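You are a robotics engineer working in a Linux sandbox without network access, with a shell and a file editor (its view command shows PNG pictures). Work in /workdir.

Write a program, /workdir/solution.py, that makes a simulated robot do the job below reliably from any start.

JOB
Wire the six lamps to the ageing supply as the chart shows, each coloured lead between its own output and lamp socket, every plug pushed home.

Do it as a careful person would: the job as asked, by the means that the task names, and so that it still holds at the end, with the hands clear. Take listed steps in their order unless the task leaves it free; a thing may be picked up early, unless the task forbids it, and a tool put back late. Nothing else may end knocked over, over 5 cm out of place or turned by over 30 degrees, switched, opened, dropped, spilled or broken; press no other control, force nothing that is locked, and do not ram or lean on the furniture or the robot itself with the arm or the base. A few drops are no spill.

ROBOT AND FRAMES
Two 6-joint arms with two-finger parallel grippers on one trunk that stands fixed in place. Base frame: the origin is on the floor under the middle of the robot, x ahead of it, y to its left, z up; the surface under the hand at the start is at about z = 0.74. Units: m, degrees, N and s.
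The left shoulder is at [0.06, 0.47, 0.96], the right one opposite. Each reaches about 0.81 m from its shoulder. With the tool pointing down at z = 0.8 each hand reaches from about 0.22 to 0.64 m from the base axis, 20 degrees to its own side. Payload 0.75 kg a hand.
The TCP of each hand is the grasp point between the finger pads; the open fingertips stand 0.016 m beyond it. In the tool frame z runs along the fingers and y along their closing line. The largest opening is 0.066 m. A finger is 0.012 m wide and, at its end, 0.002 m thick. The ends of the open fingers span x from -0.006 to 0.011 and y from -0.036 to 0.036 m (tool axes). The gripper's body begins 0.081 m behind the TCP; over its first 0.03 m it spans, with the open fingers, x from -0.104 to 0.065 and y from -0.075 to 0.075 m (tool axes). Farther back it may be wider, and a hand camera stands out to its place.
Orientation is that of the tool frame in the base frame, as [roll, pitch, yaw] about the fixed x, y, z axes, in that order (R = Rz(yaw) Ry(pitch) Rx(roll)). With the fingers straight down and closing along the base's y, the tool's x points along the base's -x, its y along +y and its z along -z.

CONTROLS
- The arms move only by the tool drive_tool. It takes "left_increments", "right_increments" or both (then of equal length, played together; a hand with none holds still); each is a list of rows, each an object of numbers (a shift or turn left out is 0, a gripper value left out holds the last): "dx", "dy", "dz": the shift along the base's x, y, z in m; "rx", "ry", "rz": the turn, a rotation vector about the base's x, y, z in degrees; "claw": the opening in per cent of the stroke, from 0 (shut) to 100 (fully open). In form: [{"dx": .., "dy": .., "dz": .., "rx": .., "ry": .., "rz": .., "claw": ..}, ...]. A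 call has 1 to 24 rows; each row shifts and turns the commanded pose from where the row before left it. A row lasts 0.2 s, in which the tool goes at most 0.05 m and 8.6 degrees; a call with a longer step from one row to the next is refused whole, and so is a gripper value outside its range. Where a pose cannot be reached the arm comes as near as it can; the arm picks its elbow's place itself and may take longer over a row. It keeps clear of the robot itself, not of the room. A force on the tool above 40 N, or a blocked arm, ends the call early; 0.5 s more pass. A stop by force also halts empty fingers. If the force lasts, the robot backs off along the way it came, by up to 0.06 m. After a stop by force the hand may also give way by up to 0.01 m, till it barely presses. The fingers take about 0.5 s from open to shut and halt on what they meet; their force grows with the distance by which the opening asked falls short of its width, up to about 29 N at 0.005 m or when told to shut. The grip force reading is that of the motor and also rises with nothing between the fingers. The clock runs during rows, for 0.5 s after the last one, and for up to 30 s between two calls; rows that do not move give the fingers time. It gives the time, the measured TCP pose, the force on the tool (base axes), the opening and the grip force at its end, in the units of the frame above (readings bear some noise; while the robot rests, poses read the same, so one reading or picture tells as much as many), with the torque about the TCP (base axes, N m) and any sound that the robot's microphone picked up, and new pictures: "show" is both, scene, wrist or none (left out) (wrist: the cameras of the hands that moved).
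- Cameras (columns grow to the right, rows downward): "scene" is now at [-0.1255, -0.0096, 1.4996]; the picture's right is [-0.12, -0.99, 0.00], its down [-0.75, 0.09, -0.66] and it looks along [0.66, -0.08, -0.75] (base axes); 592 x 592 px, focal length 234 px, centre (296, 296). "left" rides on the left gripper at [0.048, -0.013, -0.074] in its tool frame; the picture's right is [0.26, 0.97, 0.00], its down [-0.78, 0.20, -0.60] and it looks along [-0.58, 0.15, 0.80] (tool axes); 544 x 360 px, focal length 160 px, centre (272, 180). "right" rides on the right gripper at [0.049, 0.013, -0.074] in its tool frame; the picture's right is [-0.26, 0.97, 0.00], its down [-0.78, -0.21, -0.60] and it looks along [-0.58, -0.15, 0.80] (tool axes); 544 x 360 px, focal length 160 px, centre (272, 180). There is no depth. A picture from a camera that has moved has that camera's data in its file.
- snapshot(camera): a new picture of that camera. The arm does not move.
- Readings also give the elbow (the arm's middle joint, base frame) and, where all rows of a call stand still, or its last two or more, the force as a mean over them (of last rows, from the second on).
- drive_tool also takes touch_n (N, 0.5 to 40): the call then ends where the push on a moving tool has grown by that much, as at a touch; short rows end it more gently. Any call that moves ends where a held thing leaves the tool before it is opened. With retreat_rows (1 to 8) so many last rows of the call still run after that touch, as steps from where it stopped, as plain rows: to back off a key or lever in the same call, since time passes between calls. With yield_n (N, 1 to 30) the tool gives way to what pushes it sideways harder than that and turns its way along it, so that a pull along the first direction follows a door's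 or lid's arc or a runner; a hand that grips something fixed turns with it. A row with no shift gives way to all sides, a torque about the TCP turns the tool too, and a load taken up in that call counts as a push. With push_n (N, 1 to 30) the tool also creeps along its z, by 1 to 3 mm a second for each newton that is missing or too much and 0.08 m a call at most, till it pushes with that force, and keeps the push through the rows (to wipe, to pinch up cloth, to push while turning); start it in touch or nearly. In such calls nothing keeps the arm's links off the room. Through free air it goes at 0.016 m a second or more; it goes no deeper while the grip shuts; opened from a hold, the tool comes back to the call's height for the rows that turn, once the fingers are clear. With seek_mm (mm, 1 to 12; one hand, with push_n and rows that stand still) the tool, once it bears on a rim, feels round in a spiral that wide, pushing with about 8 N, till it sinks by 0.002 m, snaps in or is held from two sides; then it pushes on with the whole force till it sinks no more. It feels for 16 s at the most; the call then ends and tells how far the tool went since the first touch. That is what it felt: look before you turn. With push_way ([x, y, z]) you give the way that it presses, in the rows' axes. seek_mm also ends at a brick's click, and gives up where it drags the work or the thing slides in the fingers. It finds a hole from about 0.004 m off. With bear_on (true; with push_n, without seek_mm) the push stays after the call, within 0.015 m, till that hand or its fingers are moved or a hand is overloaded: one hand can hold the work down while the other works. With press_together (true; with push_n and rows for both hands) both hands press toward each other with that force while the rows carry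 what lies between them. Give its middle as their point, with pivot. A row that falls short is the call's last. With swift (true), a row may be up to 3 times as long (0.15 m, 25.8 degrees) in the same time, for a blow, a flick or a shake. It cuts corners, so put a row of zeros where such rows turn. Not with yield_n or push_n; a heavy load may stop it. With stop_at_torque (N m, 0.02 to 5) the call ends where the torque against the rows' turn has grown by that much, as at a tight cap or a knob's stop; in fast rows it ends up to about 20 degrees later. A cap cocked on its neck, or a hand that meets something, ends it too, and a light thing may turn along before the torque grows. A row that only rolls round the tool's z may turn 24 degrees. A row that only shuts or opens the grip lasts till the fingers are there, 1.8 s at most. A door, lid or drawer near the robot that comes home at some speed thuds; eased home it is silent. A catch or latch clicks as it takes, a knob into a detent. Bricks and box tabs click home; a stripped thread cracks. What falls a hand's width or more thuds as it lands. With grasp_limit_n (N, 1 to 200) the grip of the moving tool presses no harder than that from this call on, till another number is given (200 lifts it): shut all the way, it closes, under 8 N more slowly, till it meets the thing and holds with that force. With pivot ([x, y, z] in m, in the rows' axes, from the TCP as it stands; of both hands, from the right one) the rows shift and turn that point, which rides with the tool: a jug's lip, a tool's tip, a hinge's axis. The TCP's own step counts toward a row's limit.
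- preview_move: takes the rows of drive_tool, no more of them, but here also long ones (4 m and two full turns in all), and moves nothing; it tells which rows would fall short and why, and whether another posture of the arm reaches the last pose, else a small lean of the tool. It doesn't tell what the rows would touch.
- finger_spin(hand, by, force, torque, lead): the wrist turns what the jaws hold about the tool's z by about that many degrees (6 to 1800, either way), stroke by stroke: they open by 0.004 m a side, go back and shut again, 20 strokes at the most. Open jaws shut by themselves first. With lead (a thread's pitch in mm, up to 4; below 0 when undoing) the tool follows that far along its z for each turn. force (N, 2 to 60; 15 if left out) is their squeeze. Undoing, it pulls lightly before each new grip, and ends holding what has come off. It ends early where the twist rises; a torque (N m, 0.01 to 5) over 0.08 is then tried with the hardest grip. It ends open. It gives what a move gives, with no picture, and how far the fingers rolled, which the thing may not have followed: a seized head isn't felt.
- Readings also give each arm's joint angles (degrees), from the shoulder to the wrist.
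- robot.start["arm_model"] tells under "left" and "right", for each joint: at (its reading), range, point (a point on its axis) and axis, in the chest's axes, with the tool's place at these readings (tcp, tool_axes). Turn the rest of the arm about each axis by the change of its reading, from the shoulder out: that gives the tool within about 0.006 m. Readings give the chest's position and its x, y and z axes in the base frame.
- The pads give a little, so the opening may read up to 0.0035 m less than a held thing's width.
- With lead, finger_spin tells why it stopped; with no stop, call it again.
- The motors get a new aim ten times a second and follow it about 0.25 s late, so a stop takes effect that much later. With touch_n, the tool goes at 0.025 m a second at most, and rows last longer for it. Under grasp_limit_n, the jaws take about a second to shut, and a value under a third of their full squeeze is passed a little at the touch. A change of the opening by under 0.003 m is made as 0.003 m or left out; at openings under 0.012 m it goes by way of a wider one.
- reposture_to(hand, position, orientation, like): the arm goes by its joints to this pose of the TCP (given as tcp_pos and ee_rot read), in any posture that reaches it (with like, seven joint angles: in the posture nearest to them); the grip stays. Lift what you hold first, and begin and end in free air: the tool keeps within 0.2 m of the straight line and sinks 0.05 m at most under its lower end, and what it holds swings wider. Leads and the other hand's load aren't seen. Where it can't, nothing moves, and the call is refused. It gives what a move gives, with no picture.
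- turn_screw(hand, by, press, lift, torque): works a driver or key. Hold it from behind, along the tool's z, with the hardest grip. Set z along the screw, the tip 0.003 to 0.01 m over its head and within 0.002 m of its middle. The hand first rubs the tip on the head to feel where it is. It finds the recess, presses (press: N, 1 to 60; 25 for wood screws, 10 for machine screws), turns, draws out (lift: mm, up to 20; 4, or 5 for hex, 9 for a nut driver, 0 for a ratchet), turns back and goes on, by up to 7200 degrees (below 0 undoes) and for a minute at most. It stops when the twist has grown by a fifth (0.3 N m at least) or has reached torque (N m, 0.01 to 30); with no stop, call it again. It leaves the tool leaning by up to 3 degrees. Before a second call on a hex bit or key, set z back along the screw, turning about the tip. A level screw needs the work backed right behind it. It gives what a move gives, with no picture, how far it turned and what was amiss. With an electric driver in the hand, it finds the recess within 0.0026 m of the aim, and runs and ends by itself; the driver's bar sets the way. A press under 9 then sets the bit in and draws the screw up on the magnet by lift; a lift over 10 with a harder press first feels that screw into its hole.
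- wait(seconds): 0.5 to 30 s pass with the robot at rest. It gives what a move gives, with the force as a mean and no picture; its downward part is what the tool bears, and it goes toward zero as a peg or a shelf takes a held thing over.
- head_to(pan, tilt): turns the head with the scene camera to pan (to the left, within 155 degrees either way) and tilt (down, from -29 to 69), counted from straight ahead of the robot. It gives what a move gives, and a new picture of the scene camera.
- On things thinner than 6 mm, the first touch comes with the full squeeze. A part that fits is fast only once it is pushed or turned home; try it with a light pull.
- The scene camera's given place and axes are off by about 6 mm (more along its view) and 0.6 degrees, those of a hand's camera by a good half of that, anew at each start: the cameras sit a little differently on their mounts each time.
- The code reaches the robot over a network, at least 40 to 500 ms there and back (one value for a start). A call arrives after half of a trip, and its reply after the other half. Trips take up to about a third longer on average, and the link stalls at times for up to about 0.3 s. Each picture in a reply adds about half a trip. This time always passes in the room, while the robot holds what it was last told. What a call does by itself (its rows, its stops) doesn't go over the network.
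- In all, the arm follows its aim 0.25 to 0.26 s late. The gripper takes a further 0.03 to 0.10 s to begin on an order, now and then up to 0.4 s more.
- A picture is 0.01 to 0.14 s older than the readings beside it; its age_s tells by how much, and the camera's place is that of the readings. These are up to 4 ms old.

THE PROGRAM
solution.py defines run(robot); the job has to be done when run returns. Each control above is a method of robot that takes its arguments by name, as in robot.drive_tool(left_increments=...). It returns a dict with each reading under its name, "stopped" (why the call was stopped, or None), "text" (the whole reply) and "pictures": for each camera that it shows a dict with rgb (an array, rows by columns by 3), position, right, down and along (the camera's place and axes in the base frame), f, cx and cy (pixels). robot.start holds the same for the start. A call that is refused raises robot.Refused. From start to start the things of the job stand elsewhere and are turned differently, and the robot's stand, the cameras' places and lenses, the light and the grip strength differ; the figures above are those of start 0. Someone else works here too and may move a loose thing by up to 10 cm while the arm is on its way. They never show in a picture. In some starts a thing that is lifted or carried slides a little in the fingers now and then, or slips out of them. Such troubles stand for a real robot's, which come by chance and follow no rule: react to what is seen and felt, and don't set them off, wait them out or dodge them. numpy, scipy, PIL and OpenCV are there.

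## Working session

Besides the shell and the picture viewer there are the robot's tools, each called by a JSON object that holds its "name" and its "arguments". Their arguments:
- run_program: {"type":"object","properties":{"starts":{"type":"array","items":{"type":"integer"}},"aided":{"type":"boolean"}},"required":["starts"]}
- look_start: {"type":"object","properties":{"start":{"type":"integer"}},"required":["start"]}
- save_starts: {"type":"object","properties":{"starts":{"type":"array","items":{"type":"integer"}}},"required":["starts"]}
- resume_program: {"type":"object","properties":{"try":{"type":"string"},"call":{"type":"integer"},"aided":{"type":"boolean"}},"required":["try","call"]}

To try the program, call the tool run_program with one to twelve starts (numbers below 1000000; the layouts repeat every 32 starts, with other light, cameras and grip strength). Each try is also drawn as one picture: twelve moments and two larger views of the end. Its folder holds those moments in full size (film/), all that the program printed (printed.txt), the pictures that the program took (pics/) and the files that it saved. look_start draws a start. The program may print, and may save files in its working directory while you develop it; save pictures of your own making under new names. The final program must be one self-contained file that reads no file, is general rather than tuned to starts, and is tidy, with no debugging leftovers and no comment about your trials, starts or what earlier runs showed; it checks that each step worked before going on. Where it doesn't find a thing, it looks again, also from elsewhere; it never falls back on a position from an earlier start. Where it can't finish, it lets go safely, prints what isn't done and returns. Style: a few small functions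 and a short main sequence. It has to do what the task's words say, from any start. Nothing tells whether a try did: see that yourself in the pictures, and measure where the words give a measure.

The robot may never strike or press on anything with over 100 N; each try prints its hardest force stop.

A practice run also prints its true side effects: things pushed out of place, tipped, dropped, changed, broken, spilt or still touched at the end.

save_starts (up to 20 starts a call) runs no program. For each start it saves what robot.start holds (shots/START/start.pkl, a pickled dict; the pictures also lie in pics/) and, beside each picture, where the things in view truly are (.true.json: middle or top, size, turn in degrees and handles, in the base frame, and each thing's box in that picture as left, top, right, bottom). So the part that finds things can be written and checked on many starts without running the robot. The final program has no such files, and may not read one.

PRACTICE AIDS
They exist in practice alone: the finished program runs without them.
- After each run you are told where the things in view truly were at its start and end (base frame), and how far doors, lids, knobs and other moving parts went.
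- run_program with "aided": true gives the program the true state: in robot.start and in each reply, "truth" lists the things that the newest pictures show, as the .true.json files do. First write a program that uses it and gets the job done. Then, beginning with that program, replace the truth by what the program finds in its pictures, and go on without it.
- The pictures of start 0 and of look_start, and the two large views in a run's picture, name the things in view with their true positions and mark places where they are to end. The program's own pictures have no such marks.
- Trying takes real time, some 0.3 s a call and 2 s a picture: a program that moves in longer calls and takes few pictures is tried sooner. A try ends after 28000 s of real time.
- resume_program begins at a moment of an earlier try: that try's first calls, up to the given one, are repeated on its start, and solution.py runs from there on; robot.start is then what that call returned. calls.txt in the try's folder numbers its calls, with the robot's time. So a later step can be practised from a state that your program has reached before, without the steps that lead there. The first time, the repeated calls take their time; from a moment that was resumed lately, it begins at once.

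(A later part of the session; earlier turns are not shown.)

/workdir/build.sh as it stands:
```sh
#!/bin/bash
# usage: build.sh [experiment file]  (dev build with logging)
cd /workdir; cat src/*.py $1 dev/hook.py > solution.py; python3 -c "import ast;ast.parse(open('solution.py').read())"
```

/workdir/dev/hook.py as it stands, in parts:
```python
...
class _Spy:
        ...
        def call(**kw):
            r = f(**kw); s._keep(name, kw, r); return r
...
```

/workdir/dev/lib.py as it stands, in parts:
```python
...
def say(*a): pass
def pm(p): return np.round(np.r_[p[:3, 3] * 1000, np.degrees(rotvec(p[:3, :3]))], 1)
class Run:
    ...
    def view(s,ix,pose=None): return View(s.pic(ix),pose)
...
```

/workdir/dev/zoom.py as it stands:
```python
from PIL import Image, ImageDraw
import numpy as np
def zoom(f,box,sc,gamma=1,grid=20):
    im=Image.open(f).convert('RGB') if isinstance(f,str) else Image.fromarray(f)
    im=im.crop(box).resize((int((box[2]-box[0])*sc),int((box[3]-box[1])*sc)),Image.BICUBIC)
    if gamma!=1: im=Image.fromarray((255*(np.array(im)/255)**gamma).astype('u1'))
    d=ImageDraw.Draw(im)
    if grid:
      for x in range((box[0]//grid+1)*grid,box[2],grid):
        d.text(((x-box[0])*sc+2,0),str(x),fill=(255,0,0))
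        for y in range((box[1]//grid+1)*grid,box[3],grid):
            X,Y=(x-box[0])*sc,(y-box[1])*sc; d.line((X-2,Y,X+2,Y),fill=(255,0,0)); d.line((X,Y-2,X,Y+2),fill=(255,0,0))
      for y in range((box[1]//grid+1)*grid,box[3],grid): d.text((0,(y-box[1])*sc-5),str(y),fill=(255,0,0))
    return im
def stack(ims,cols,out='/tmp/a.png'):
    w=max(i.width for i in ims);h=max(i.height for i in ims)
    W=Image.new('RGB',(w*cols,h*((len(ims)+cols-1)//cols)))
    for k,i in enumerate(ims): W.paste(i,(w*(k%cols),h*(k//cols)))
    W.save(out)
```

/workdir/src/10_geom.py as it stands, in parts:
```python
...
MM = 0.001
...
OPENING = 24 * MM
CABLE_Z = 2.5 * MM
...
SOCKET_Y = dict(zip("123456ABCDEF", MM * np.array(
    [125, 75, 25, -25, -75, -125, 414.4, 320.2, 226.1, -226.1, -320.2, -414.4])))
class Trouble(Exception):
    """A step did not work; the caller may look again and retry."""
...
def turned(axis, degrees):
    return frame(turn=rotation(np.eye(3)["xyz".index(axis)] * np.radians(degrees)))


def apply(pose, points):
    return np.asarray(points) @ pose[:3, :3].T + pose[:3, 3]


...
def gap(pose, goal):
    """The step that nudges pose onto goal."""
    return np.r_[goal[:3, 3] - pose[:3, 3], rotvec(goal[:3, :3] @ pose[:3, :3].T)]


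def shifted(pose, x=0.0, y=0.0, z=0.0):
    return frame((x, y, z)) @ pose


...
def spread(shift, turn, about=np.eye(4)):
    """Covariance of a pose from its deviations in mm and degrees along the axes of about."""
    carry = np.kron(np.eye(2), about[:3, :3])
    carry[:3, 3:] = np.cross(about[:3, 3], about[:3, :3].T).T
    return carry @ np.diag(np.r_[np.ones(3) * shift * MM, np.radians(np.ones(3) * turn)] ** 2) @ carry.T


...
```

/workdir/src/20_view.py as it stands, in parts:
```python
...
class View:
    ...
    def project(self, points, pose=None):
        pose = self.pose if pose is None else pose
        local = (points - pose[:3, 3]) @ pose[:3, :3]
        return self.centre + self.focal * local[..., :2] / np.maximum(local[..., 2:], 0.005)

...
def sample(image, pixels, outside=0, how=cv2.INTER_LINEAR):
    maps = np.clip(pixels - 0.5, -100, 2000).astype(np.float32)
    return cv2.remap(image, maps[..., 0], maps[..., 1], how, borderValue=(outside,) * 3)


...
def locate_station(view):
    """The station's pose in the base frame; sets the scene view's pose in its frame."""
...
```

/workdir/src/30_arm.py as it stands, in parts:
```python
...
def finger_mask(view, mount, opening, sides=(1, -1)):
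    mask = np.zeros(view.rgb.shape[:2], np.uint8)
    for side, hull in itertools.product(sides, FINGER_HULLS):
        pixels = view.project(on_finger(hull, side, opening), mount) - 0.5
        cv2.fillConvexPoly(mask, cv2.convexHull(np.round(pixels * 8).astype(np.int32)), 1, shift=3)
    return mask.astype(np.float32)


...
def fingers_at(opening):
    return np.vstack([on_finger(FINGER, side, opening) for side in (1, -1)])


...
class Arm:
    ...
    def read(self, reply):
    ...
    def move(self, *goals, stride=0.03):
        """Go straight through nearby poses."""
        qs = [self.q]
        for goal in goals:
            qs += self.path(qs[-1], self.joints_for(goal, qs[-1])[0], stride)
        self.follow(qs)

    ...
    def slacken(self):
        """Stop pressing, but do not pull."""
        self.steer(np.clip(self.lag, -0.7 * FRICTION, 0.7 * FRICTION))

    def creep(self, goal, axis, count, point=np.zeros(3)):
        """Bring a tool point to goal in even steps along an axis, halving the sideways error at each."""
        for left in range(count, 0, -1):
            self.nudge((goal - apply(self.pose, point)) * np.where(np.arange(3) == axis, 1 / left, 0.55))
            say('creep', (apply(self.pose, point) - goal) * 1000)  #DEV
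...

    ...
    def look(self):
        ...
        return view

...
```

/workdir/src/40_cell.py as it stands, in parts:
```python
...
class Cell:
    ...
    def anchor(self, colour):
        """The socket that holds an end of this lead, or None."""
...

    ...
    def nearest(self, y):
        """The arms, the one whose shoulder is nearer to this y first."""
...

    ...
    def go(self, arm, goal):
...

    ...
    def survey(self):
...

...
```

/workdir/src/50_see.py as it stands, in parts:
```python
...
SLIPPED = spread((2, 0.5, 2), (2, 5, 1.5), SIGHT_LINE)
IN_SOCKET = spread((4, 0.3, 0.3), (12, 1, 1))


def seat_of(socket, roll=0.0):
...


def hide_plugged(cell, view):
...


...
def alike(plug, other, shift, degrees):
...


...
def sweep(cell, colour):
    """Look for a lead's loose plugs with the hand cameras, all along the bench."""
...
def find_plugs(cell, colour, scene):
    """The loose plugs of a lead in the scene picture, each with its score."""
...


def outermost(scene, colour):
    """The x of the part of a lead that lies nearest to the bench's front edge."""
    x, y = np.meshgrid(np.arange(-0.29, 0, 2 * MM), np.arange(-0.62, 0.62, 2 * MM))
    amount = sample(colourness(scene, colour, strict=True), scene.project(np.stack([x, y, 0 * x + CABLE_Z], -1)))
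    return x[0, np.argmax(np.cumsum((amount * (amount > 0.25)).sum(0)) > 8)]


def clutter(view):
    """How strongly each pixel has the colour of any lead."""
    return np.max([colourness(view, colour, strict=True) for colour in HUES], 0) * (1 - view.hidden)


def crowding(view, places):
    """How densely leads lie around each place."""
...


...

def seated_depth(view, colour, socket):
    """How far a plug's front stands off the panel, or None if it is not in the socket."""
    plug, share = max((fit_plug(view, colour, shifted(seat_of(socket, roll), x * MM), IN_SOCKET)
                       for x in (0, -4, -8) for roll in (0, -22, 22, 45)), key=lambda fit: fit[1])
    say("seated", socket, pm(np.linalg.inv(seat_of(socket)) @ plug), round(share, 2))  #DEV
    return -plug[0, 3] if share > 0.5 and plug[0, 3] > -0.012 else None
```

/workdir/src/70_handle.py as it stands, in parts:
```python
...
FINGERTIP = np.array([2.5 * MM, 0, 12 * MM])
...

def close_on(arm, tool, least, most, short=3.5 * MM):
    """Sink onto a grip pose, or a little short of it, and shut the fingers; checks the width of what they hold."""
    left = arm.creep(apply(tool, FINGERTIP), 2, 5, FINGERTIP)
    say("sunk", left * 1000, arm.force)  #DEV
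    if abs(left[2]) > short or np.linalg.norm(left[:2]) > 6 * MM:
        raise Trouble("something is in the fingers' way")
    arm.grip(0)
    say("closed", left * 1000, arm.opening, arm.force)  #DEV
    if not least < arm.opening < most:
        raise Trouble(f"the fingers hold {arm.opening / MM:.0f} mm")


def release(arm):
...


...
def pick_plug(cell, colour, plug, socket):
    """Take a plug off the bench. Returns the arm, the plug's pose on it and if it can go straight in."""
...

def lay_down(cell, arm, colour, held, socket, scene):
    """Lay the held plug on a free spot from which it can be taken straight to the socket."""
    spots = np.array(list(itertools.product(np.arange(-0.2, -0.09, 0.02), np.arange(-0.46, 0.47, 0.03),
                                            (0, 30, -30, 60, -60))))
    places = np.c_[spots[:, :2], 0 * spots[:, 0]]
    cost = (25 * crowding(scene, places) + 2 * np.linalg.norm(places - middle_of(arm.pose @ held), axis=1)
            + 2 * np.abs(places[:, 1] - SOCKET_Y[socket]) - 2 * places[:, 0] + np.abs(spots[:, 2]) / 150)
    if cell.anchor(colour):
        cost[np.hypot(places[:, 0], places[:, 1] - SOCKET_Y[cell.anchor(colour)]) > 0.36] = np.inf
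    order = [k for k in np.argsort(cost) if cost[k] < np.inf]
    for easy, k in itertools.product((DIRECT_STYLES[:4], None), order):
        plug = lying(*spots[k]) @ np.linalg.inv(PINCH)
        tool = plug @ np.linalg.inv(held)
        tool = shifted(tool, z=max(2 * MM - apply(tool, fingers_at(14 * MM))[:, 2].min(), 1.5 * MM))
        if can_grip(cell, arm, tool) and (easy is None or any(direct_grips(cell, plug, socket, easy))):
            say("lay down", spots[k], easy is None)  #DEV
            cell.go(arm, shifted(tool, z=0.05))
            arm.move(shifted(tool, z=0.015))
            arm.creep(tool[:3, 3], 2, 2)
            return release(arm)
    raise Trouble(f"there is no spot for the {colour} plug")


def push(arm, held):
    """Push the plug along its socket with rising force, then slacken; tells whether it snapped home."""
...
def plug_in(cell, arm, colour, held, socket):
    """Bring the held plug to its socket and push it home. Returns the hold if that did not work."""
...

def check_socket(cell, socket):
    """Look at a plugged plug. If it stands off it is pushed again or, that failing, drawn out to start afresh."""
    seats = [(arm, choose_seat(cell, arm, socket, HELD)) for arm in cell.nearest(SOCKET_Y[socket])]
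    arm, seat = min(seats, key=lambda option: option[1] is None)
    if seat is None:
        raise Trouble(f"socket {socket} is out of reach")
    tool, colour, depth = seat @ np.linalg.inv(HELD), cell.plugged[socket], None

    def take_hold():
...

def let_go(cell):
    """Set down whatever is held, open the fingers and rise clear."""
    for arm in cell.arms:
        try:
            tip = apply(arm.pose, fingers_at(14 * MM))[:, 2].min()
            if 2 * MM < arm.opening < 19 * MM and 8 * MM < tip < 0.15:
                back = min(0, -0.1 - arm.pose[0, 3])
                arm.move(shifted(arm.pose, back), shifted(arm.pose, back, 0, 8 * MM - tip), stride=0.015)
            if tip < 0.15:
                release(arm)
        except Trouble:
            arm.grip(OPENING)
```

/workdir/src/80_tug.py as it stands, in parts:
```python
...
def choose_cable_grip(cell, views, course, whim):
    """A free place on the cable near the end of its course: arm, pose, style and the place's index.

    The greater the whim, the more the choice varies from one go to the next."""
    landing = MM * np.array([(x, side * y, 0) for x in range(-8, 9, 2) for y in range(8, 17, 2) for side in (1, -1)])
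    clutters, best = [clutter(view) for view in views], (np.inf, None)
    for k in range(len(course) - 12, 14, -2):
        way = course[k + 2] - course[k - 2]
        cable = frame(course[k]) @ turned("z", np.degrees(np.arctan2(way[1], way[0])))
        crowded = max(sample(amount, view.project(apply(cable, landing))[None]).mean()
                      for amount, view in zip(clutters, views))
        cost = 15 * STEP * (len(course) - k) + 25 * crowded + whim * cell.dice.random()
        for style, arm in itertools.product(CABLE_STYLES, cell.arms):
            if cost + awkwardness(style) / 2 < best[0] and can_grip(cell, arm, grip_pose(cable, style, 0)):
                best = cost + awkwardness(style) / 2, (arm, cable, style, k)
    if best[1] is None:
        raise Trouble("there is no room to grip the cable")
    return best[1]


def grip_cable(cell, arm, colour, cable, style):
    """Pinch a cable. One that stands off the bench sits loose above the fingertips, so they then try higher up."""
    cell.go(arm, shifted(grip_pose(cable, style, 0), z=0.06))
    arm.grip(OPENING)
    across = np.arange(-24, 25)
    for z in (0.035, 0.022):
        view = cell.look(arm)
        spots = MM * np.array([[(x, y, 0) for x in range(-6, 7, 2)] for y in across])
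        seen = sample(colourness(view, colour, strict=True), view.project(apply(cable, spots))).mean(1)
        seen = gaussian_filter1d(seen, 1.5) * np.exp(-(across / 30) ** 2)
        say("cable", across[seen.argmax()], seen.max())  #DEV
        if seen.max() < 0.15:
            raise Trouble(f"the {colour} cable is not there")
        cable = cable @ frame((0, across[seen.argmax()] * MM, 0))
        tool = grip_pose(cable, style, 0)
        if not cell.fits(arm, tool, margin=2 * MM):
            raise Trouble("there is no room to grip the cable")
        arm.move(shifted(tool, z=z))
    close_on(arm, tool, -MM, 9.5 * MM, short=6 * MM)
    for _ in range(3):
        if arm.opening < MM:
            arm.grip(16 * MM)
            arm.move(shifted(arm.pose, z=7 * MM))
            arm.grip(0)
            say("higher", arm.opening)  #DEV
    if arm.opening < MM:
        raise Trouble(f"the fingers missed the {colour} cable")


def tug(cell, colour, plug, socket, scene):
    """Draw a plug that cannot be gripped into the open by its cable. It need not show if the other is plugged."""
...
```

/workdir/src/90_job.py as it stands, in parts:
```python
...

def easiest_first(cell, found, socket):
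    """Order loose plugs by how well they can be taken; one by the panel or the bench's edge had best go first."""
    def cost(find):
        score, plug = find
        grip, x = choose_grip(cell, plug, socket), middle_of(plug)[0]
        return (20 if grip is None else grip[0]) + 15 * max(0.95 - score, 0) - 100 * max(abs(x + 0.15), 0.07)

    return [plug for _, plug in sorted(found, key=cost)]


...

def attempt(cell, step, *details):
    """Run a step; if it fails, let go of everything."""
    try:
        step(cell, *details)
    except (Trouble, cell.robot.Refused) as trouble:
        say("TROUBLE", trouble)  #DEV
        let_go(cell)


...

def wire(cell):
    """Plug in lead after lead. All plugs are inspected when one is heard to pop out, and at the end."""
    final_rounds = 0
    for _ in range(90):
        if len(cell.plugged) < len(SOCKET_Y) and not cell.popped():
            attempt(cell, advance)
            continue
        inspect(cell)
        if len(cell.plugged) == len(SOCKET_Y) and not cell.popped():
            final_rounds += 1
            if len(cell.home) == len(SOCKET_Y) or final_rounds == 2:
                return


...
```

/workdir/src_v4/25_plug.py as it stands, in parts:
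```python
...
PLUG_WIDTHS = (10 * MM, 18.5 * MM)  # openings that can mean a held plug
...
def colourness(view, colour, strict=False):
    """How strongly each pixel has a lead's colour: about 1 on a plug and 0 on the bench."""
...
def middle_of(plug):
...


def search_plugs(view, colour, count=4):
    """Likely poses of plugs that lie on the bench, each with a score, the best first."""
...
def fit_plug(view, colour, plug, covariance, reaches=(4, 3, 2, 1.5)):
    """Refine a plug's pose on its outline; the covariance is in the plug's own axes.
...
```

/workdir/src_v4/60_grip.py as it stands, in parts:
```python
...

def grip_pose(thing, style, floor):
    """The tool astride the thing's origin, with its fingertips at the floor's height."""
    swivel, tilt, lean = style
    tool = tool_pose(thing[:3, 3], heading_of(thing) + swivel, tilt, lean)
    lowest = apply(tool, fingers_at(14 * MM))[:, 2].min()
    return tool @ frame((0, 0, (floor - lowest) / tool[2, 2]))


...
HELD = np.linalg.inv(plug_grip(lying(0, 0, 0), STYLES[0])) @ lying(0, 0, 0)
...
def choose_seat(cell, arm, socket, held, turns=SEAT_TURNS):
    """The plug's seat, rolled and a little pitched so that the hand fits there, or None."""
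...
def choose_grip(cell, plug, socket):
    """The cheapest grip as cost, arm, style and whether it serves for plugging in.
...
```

View /tmp/a.png

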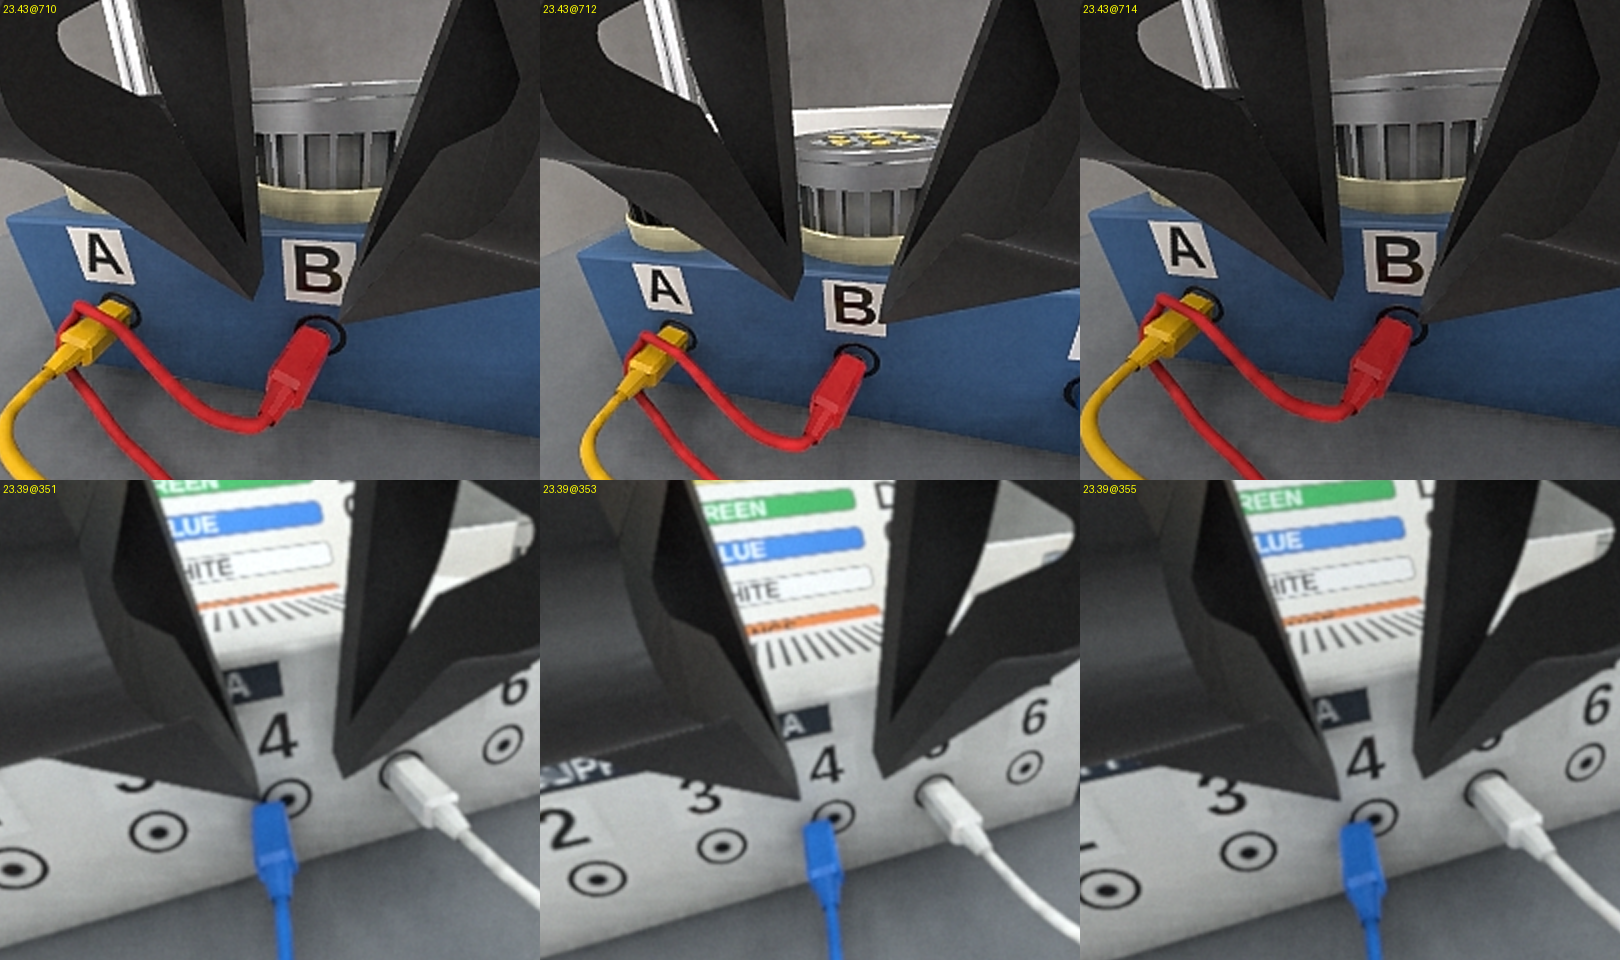

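```bash
cd /workdir && cp -r src src_v5 && python3 - <<'EOF'
import re
def sub(path, old, new):
    s=open(path).read(); assert s.count(old)==1,(path,old,s.count(old)); open(path,'w').write(s.replace(old,new))

# ---- seeing
p='src/50_see.py'
sub(p,'''IN_SOCKET = spread((4, 0.3, 0.3), (12, 1, 1))
''','''IN_SOCKET = spread((4, 0.3, 0.3), (12, 1, 1))
ASKEW = spread((2, 4, 4), (15, 10, 10))
''')
s=open(p).read()
a=s.index('def outermost'); b=s.index('def clutter')
s=s[:a]+'''def lead_places(scene, colour):
    """The places on the bench, 2 mm apart, that have a lead's colour."""
    x, y = np.meshgrid(np.arange(-0.29, 0, 2 * MM), np.arange(-0.62, 0.62, 2 * MM))
    places = np.stack([x, y, 0 * x + CABLE_Z], -1)
    return places[sample(colourness(scene, colour, strict=True), scene.project(places)) > 0.3]


'''+s[b:]
a=s.index('def seated_depth')
s=s[:a]+'''def sight_plugged(view, colour, socket):
    """The pose of the plug that sits in a socket or hangs askew by it, or None."""
    fits = [fit_plug(view, colour, shifted(seat_of(socket, roll), x * MM), IN_SOCKET)
            for x in (0, -4, -8) for roll in (0, -22, 22, 45)]
    if max(share for _, share in fits) < 0.7:
        for y, z, yaw, pitch in itertools.product((0, -9, 9), (0, -7), (0, -20, 20), (0, -20)):
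            start = shifted(seat_of(socket), -4 * MM, y * MM, z * MM) @ turned("z", yaw) @ turned("y", pitch)
            plug, share = fit_plug(view, colour, start, ASKEW)
            fits.append((plug, share - 0.15))
    plug, share = max(fits, key=lambda fit: fit[1])
    say("seated", socket, pm(np.linalg.inv(seat_of(socket)) @ plug), round(share, 2))  #DEV
    return plug if share > 0.5 and plug[0, 3] > -0.012 else None


def stand_off(plug, socket):
    """How far a plug that sits straight in a socket stands off the panel; infinite for any other."""
    if plug is None or not alike(shifted(plug, -plug[0, 3]), seat_of(socket), 2.5 * MM, 7):
        return np.inf
    return -plug[0, 3]
'''
open(p,'w').write(s)
EOF
cat > dev/t43.py <<'EOF'
"""re-run the socket sightings whose share was low"""
from lib import *
import re
CH=dict(zip("123456BADCFE",2*["red","yellow","green","blue","white","orange"]))
for name in sys.argv[1:]:
  for d in sorted(glob.glob(f'/workdir/runs/{int(name):03d}_start*')):
    R=Run(name+'.'+d.split('start')[-1]); cal={R.call[ix]:(ix,v) for k,ix,v in R.notes if k=='calibrate'}
    last=None
    for l in open(d+'/dev.txt'):
        m=re.match(r'\[(\d+)\] seated (\S) .* (\S+)$',l)
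        if m and float(m[3])<0.7 and int(m[1]) in cal:
            ix,c=cal[int(m[1])]; v=R.view(ix,c['pose']); v.hidden=finger_mask(v,np.linalg.inv(c['tool'])@v.pose,c['opening'])
            out=[]; globals()['say']=lambda *a: out.append(a)
            p=sight_plugged(v,CH[m[2]],m[2])
            if p is not None or float(m[3])>0.45: print(d[-11:],m[1],m[2],m[3],'->',out[0][2],out[0][3],round(stand_off(p,m[2])*1000,1))
EOF
cd dev && time python3 t43.py 22 23
```

```text
Traceback (most recent call last):
  File "/workdir/dev/t43.py", line 15, in <module>
    if p is not None or float(m[3])>0.45: print(d[-11:],m[1],m[2],m[3],'->',out[0][2],out[0][3],round(stand_off(p,m[2])*1000,1))
                                                                            ~~~^^^
IndexError: list index out of range

real	0m1.292s
user	0m1.404s
sys	0m0.088s
```

```bash
cd /workdir/dev && sed -i "s/globals()\['say'\]=/__import__('lib').say=/" t43.py && time python3 t43.py 22 23
```

```text
022_start16 109 4 0.65 -> [ -0.   -0.1  -0.1 -14.3  -0.    1.3] 0.64 0.0
022_start29 445 E 0.55 -> [ -0.9  -0.3   0.1 -23.4  -0.2  -0.2] 0.55 0.9
022_start29 449 E 0.6 -> [-1.5 -0.1  0.2  2.6  0.2  1.5] 0.63 1.5
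022_start29 469 E 0.69 -> [-1.   0.1  0.   9.6 -0.1  0.1] 0.67 1.0
023_start39 351 4 0.05 -> [-2.   8.3 -2.9  2.1  3.  -3.1] 0.81 inf
023_start39 353 4 0.06 -> [ 0.1  8.  -4.3 -0.6 -2.1 -3.9] 0.81 inf
023_start39 355 4 0.06 -> [-0.5  8.1 -4.  -2.   0.1 -3.6] 0.81 inf
023_start43 710 B 0.09 -> [ -2.8   1.7   0.1  12.5   0.2 -12.2] 0.78 inf
023_start43 712 B 0.1 -> [ -1.9   1.9  -0.7  11.3  -2.6 -13.1] 0.79 inf
023_start43 714 B 0.1 -> [ -2.9   1.4   0.3  11.8  -1.1 -13.1] 0.8 inf
real	0m42.887s
user	0m42.883s
sys	0m0.180s
```

```bash
cd /workdir && python3 - <<'EOF'
def sub(path, old, new):
    s=open(path).read(); assert s.count(old)==1,(path,old,s.count(old)); open(path,'w').write(s.replace(old,new))
def cut(path, a, b, new):
    s=open(path).read(); i=s.index(a); j=s.index(b,i) if b else len(s); open(path,'w').write(s[:i]+new+s[j:])

p='src/60_grip.py'
sub(p,'''def grip_pose(thing, style, floor):
    """The tool astride the thing's origin, with its fingertips at the floor's height."""''','''def grip_pose(thing, style, floor, opening=14 * MM):
    """The tool astride the thing's origin, with its lower fingertip at the floor's height."""''')
sub(p,'lowest = apply(tool, fingers_at(14 * MM))[:, 2].min()','lowest = apply(tool, fingers_at(opening))[:, 2].min()')

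p='src/70_handle.py'
cut(p,'def lay_down','    if cell.anchor(colour):','''def beyond(places, lamp):
    """How far places lie outward of a lamp's socket, as seen from the supply."""
    return (places[..., 1] - SOCKET_Y[lamp]) * np.sign(SOCKET_Y[lamp])


def lay_down(cell, arm, colour, held, socket, scene, aside=False):
    """Lay the held plug on a free spot from which it can be taken straight to the socket.

    Laid aside, it keeps clear of where the cable will hang from the lead's lamp."""
    spots = np.array(list(itertools.product(np.arange(-0.2, -0.09, 0.02), np.arange(-0.54, 0.55, 0.03),
                                            (0, 30, -30, 60, -60))))
    places = np.c_[spots[:, :2], 0 * spots[:, 0]]
    cost = (25 * crowding(scene, places) + 2 * np.linalg.norm(places - middle_of(arm.pose @ held), axis=1)
            + 2 * np.abs(places[:, 1] - SOCKET_Y[socket]) - 2 * places[:, 0] + np.abs(spots[:, 2]) / 150)
    if aside:
        cost += 5 * ((places[:, 0] > -0.15) | (beyond(places, cell.chart[colour][1]) < 0.08))
''')
cut(p,'def check_socket','def let_go','''def take_plugged(arm, tool):
    arm.grip(OPENING)
    arm.move(shifted(tool, z=0.022))
    close_on(arm, tool, *PLUG_WIDTHS)


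def check_socket(cell, socket):
    """Look at a plugged plug. If it stands off it is pushed again or, that failing, drawn out to start afresh."""
    seats = [(arm, choose_seat(cell, arm, socket, HELD)) for arm in cell.nearest(SOCKET_Y[socket])]
    arm, seat = min(seats, key=lambda option: option[1] is None)
    if seat is None:
        raise Trouble(f"socket {socket} is out of reach")
    tool, colour, depth = seat @ np.linalg.inv(HELD), cell.plugged[socket], np.inf
    for back, up in ((0.01, 0.035), (0.02, 0.06), (0.01, 0.035)):
        if depth < np.inf:
            say("EVENT reseat")  #DEV
            take_plugged(arm, shifted(tool, -depth))
            push(arm, HELD)
            release(arm)
        if np.linalg.norm(gap(arm.pose, shifted(tool, -back, 0, up))[:3]) > 0.012:
            cell.go(arm, shifted(tool, -back, 0, up))
        plug = sight_plugged(cell.look(arm), colour, socket)
        depth = stand_off(plug, socket)
        if depth < 1.5 * MM:
            return cell.home.add(socket)
    if plug is None:
        say("EVENT out" + socket)  #DEV
        del cell.plugged[socket]
    elif depth > 2.6 * MM and cell.goes[colour] < 20:
        say("EVENT pull" + socket)  #DEV
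        take_plugged(arm, shifted(tool, *(middle_of(plug) - middle_of(seat))))
        arm.move(shifted(arm.pose, -0.07), stride=0.015)
        del cell.plugged[socket]
        let_go(cell)


''')

p='src/80_tug.py'
sub(p,'for k in range(len(course) - 12, 14, -2):','for k in range(len(course) - 12, max(len(course) // 2 - 4, 14), -2):')
sub(p,'if seen.max() < 0.15:','if seen.max() < 0.08:')
sub(p,'''    close_on(arm, tool, -MM, 9.5 * MM, short=6 * MM)
''','''    arm.creep(apply(grip_pose(cable, style, 2 * MM, OPENING), FINGERTIP), 2, 4, FINGERTIP)
    arm.slacken()
    arm.grip(11 * MM)
    close_on(arm, grip_pose(cable, style, 0.5 * MM, 5 * MM), -MM, 9.5 * MM, short=6 * MM, steps=2)
''')
p='src/70_handle.py'
sub(p,'short=3.5 * MM):','short=3.5 * MM, steps=5):')
sub(p,'left = arm.creep(apply(tool, FINGERTIP), 2, 5, FINGERTIP)','left = arm.creep(apply(tool, FINGERTIP), 2, steps, FINGERTIP)')

p='src/90_job.py'
cut(p,'def easiest_first','def attempt','''def order_leads(cell):
    """Put the chart in working order: first the leads that would get buried under the others' cables."""
    scene = cell.survey()

    def rank(row):
        colour, (_, lamp) = row
        outward = lead_places(scene, colour)[:, 1] * np.sign(SOCKET_Y[lamp])
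        return 2 * min(outward.mean() if len(outward) else 0, 0.2) + abs(SOCKET_Y[lamp])

    cell.chart = dict(sorted(cell.chart.items(), key=rank))
    say("order", list(cell.chart))  #DEV


def next_lead(cell, scene):
    """The next lead in order. One that could be swept off the bench is made fast first; a stubborn one waits."""
    def rank(colour):
        brink = 0 if cell.anchor(colour) else np.sum(lead_places(scene, colour)[:, 0] < -0.26) > 15
        return cell.goes[colour] // 8, not brink

    return min((colour for colour, sockets in cell.chart.items() if set(sockets) - set(cell.plugged)), key=rank)


def overhung(plug, socket):
    """Whether the cable from this socket would come down over the plug."""
    return socket.isalpha() and middle_of(plug)[0] > -0.2 and -0.15 < beyond(middle_of(plug), socket) < 0.05


def easiest_first(cell, found, socket):
    """Order loose plugs by how well they can be taken; the one that is left should lie well in the open."""
    def cost(find):
        score, plug = find
        grip, x = choose_grip(cell, plug, socket), middle_of(plug)[0]
        return ((20 if grip is None else grip[0]) + 15 * max(0.95 - score, 0) - 8 * overhung(plug, socket)
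                - 80 * x - 200 * max(-0.22 - x, 0))

    return [plug for _, plug in sorted(found, key=cost)]


def carry(cell, colour, plug, socket, scene):
    """Take a plug to its socket, or to a spot from which that can be done."""
    arm, held, direct = pick_plug(cell, colour, plug, socket)
    if direct:
        held = plug_in(cell, arm, colour, held, socket)
    if socket in cell.plugged:
        cell.failures[colour] = 0
        check_socket(cell, socket)
    else:
        cell.failures[colour] = cell.goes[colour] // 4 % 2
        lay_down(cell, arm, colour, held, socket, scene)


def advance(cell):
    """One go at getting another plug into its socket, or at least nearer to that.

    A lead's lamp end goes first, which draws the lead to its own side."""
    scene = hide_plugged(cell, cell.survey())
    colour = next_lead(cell, scene)
    output, lamp = cell.chart[colour]
    socket, failures = output if lamp in cell.plugged else lamp, cell.failures[colour]
    cell.goes[colour] += 1
    cell.failures[colour] += 1
    found = find_plugs(cell, colour, scene)
    say("found", colour, *[f"{s:.2f}{pm(p)[[0, 1, 5]].astype(int)}" for s, p in search_plugs(scene, colour)])  #DEV
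    say("=====", colour, socket, cell.goes[colour], failures)  #DEV
    if cell.goes[colour] % 7 == 0:  # the plug may be hanging at its socket
        cell.plugged[socket] = colour
        return check_socket(cell, socket)
    if not cell.anchor(colour) and (not found or failures % 6 == 5):
        found = sweep(cell, colour)
    plugs = easiest_first(cell, found, socket)
    turn = failures % (len(plugs) + 1)
    if cell.goes[colour] == 1 and sum(overhung(plug, socket) for plug in plugs) == 2:
        say("EVENT aside")  #DEV
        arm, held, _ = pick_plug(cell, colour, min(plugs, key=lambda plug: middle_of(plug)[0]), output)
        lay_down(cell, arm, colour, held, output, scene, aside=True)
        cell.failures[colour] = 0
    elif turn == len(plugs) or choose_grip(cell, plugs[turn], socket) is None:
        tug(cell, colour, plugs[turn % len(plugs)] if plugs else None, socket, scene)
        cell.failures[colour] = 0
    else:
        carry(cell, colour, plugs[turn], socket, scene)


''')
sub(p,'''        wire(cell)
    except''','''        order_leads(cell)
        wire(cell)
    except''')
EOF
cat > dev/t44.py <<'EOF'
"""order and first choices on the first surveys of earlier runs"""
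from lib import *
import lib
for name in sys.argv[1:]:
  for d in sorted(glob.glob(f'/workdir/runs/{int(name):03d}_start*')):
    R=Run(name+'.'+d.split('start')[-1]); sc=sorted((c,ix) for ix,c in R.call.items() if ix[0]=='scene')
    st=[ix for k,ix,_ in R.notes if k=='station']
    try: v0=R.view(st[-1]); locate_station(v0)
    except Exception as e: print(d,e); continue
    ix=[ix for c,ix in sc if c>15][0]; v=R.view(ix,v0.pose)
    class C: chart=dict(red='1B',yellow='2A',green='3D',blue='4C',white='5F',orange='6E'); survey=lambda: v
    order_leads(C); s=''
    for c,(o,l) in C.chart.items():
        f=[p for sc_,p in search_plugs(v,c,2) if sc_>0.6]; P=lead_places(v,c)
        s+=f'{c[0]}({len(P)},{(P[:,0]<-0.26).sum()},{sum(overhung(p,l) for p in f)}) '
    print(d[-11:],s)
EOF
cd dev && python3 t44.py 22 23
```

```text
022_start16 o(900,0,0) r(1064,0,0) g(564,9,0) b(772,116,0) y(1138,0,2) w(1099,0,2) 
022_start17 r(1450,56,0) o(633,11,0) g(400,0,0) b(817,0,0) y(716,0,2) w(1107,1,2) 
022_start20 r(1328,0,0) o(724,0,0) g(401,0,0) b(669,0,0) y(578,0,2) w(1128,0,2) 
022_start22 o(1181,0,0) r(1376,0,0) g(796,276,0) b(1053,0,0) y(1109,0,2) w(1170,0,2) 
022_start27 o(989,0,0) r(1557,0,0) g(855,0,0) b(645,0,0) y(993,0,2) w(1208,0,2) 
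022_start28 r(859,197,0) g(884,27,0) b(1134,0,0) o(993,0,2) y(1044,0,2) w(1027,0,2) 
022_start29 r(1288,34,0) o(1354,0,0) g(466,56,0) b(992,57,0) y(1171,0,1) w(890,45,2) 
/022_start3 o(983,0,0) r(1345,0,0) g(541,0,0) b(761,22,0) y(1081,0,2) w(968,45,1) 
022_start31 o(663,28,0) r(1492,0,0) g(619,0,0) b(754,0,0) y(702,0,2) w(900,32,2) 
/022_start5 r(1440,0,0) o(1199,0,0) g(732,0,0) b(934,0,0) y(880,0,2) w(1012,0,2) 
/022_start8 o(1014,0,0) r(1347,0,0) g(608,0,0) b(1086,0,0) y(1058,0,2) w(1148,1,2) 
/022_start9 r(1561,0,0) o(922,0,0) g(385,0,0) b(645,0,0) w(1321,0,2) y(425,0,2) 
023_start32 r(1033,270,0) o(1066,0,0) g(597,0,0) b(789,0,0) y(1109,13,2) w(1066,0,2) 
023_start33 o(919,0,0) r(1203,0,0) g(739,0,2) b(999,0,0) y(1149,0,2) w(1129,0,2) 
023_start34 o(709,0,0) r(1304,0,0) g(607,0,0) b(907,73,0) y(977,73,1) w(1300,0,2) 
023_start36 r(1429,0,0) o(1061,0,0) g(794,0,0) b(1040,0,0) w(1116,0,2) y(1004,0,2) 
023_start38 r(1199,0,0) o(472,0,0) g(455,0,0) b(793,0,0) y(470,0,2) w(1075,0,2) 
023_start39 o(1176,0,0) r(1327,0,0) g(885,0,0) b(1082,0,0) y(1187,0,2) w(854,38,1) 
023_start42 o(906,0,0) r(1082,103,0) g(785,0,0) b(1067,0,0) w(1032,0,2) y(1105,0,2) 
023_start43 o(1348,0,0) r(922,114,0) g(1022,0,0) b(845,43,0) y(1165,0,2) w(1072,0,2) 
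023_start44 o(885,0,0) r(1150,0,0) g(589,24,0) b(828,0,0) y(990,0,2) w(1069,0,2) 
023_start45 o(1201,0,0) r(1239,0,0) g(728,0,0) b(1014,0,0) w(1074,0,2) y(1071,0,2) 
023_start46 r(1159,420,0) o(731,0,0) g(787,0,0) b(986,0,0) y(759,0,2) w(1068,0,2) 
023_start47 o(1233,0,0) r(1465,0,0) g(869,0,0) b(1096,0,0) y(1337,0,2) w(1165,0,2) 
```

```bash
cd /workdir && ./build.sh
```

```text
(no output)
```

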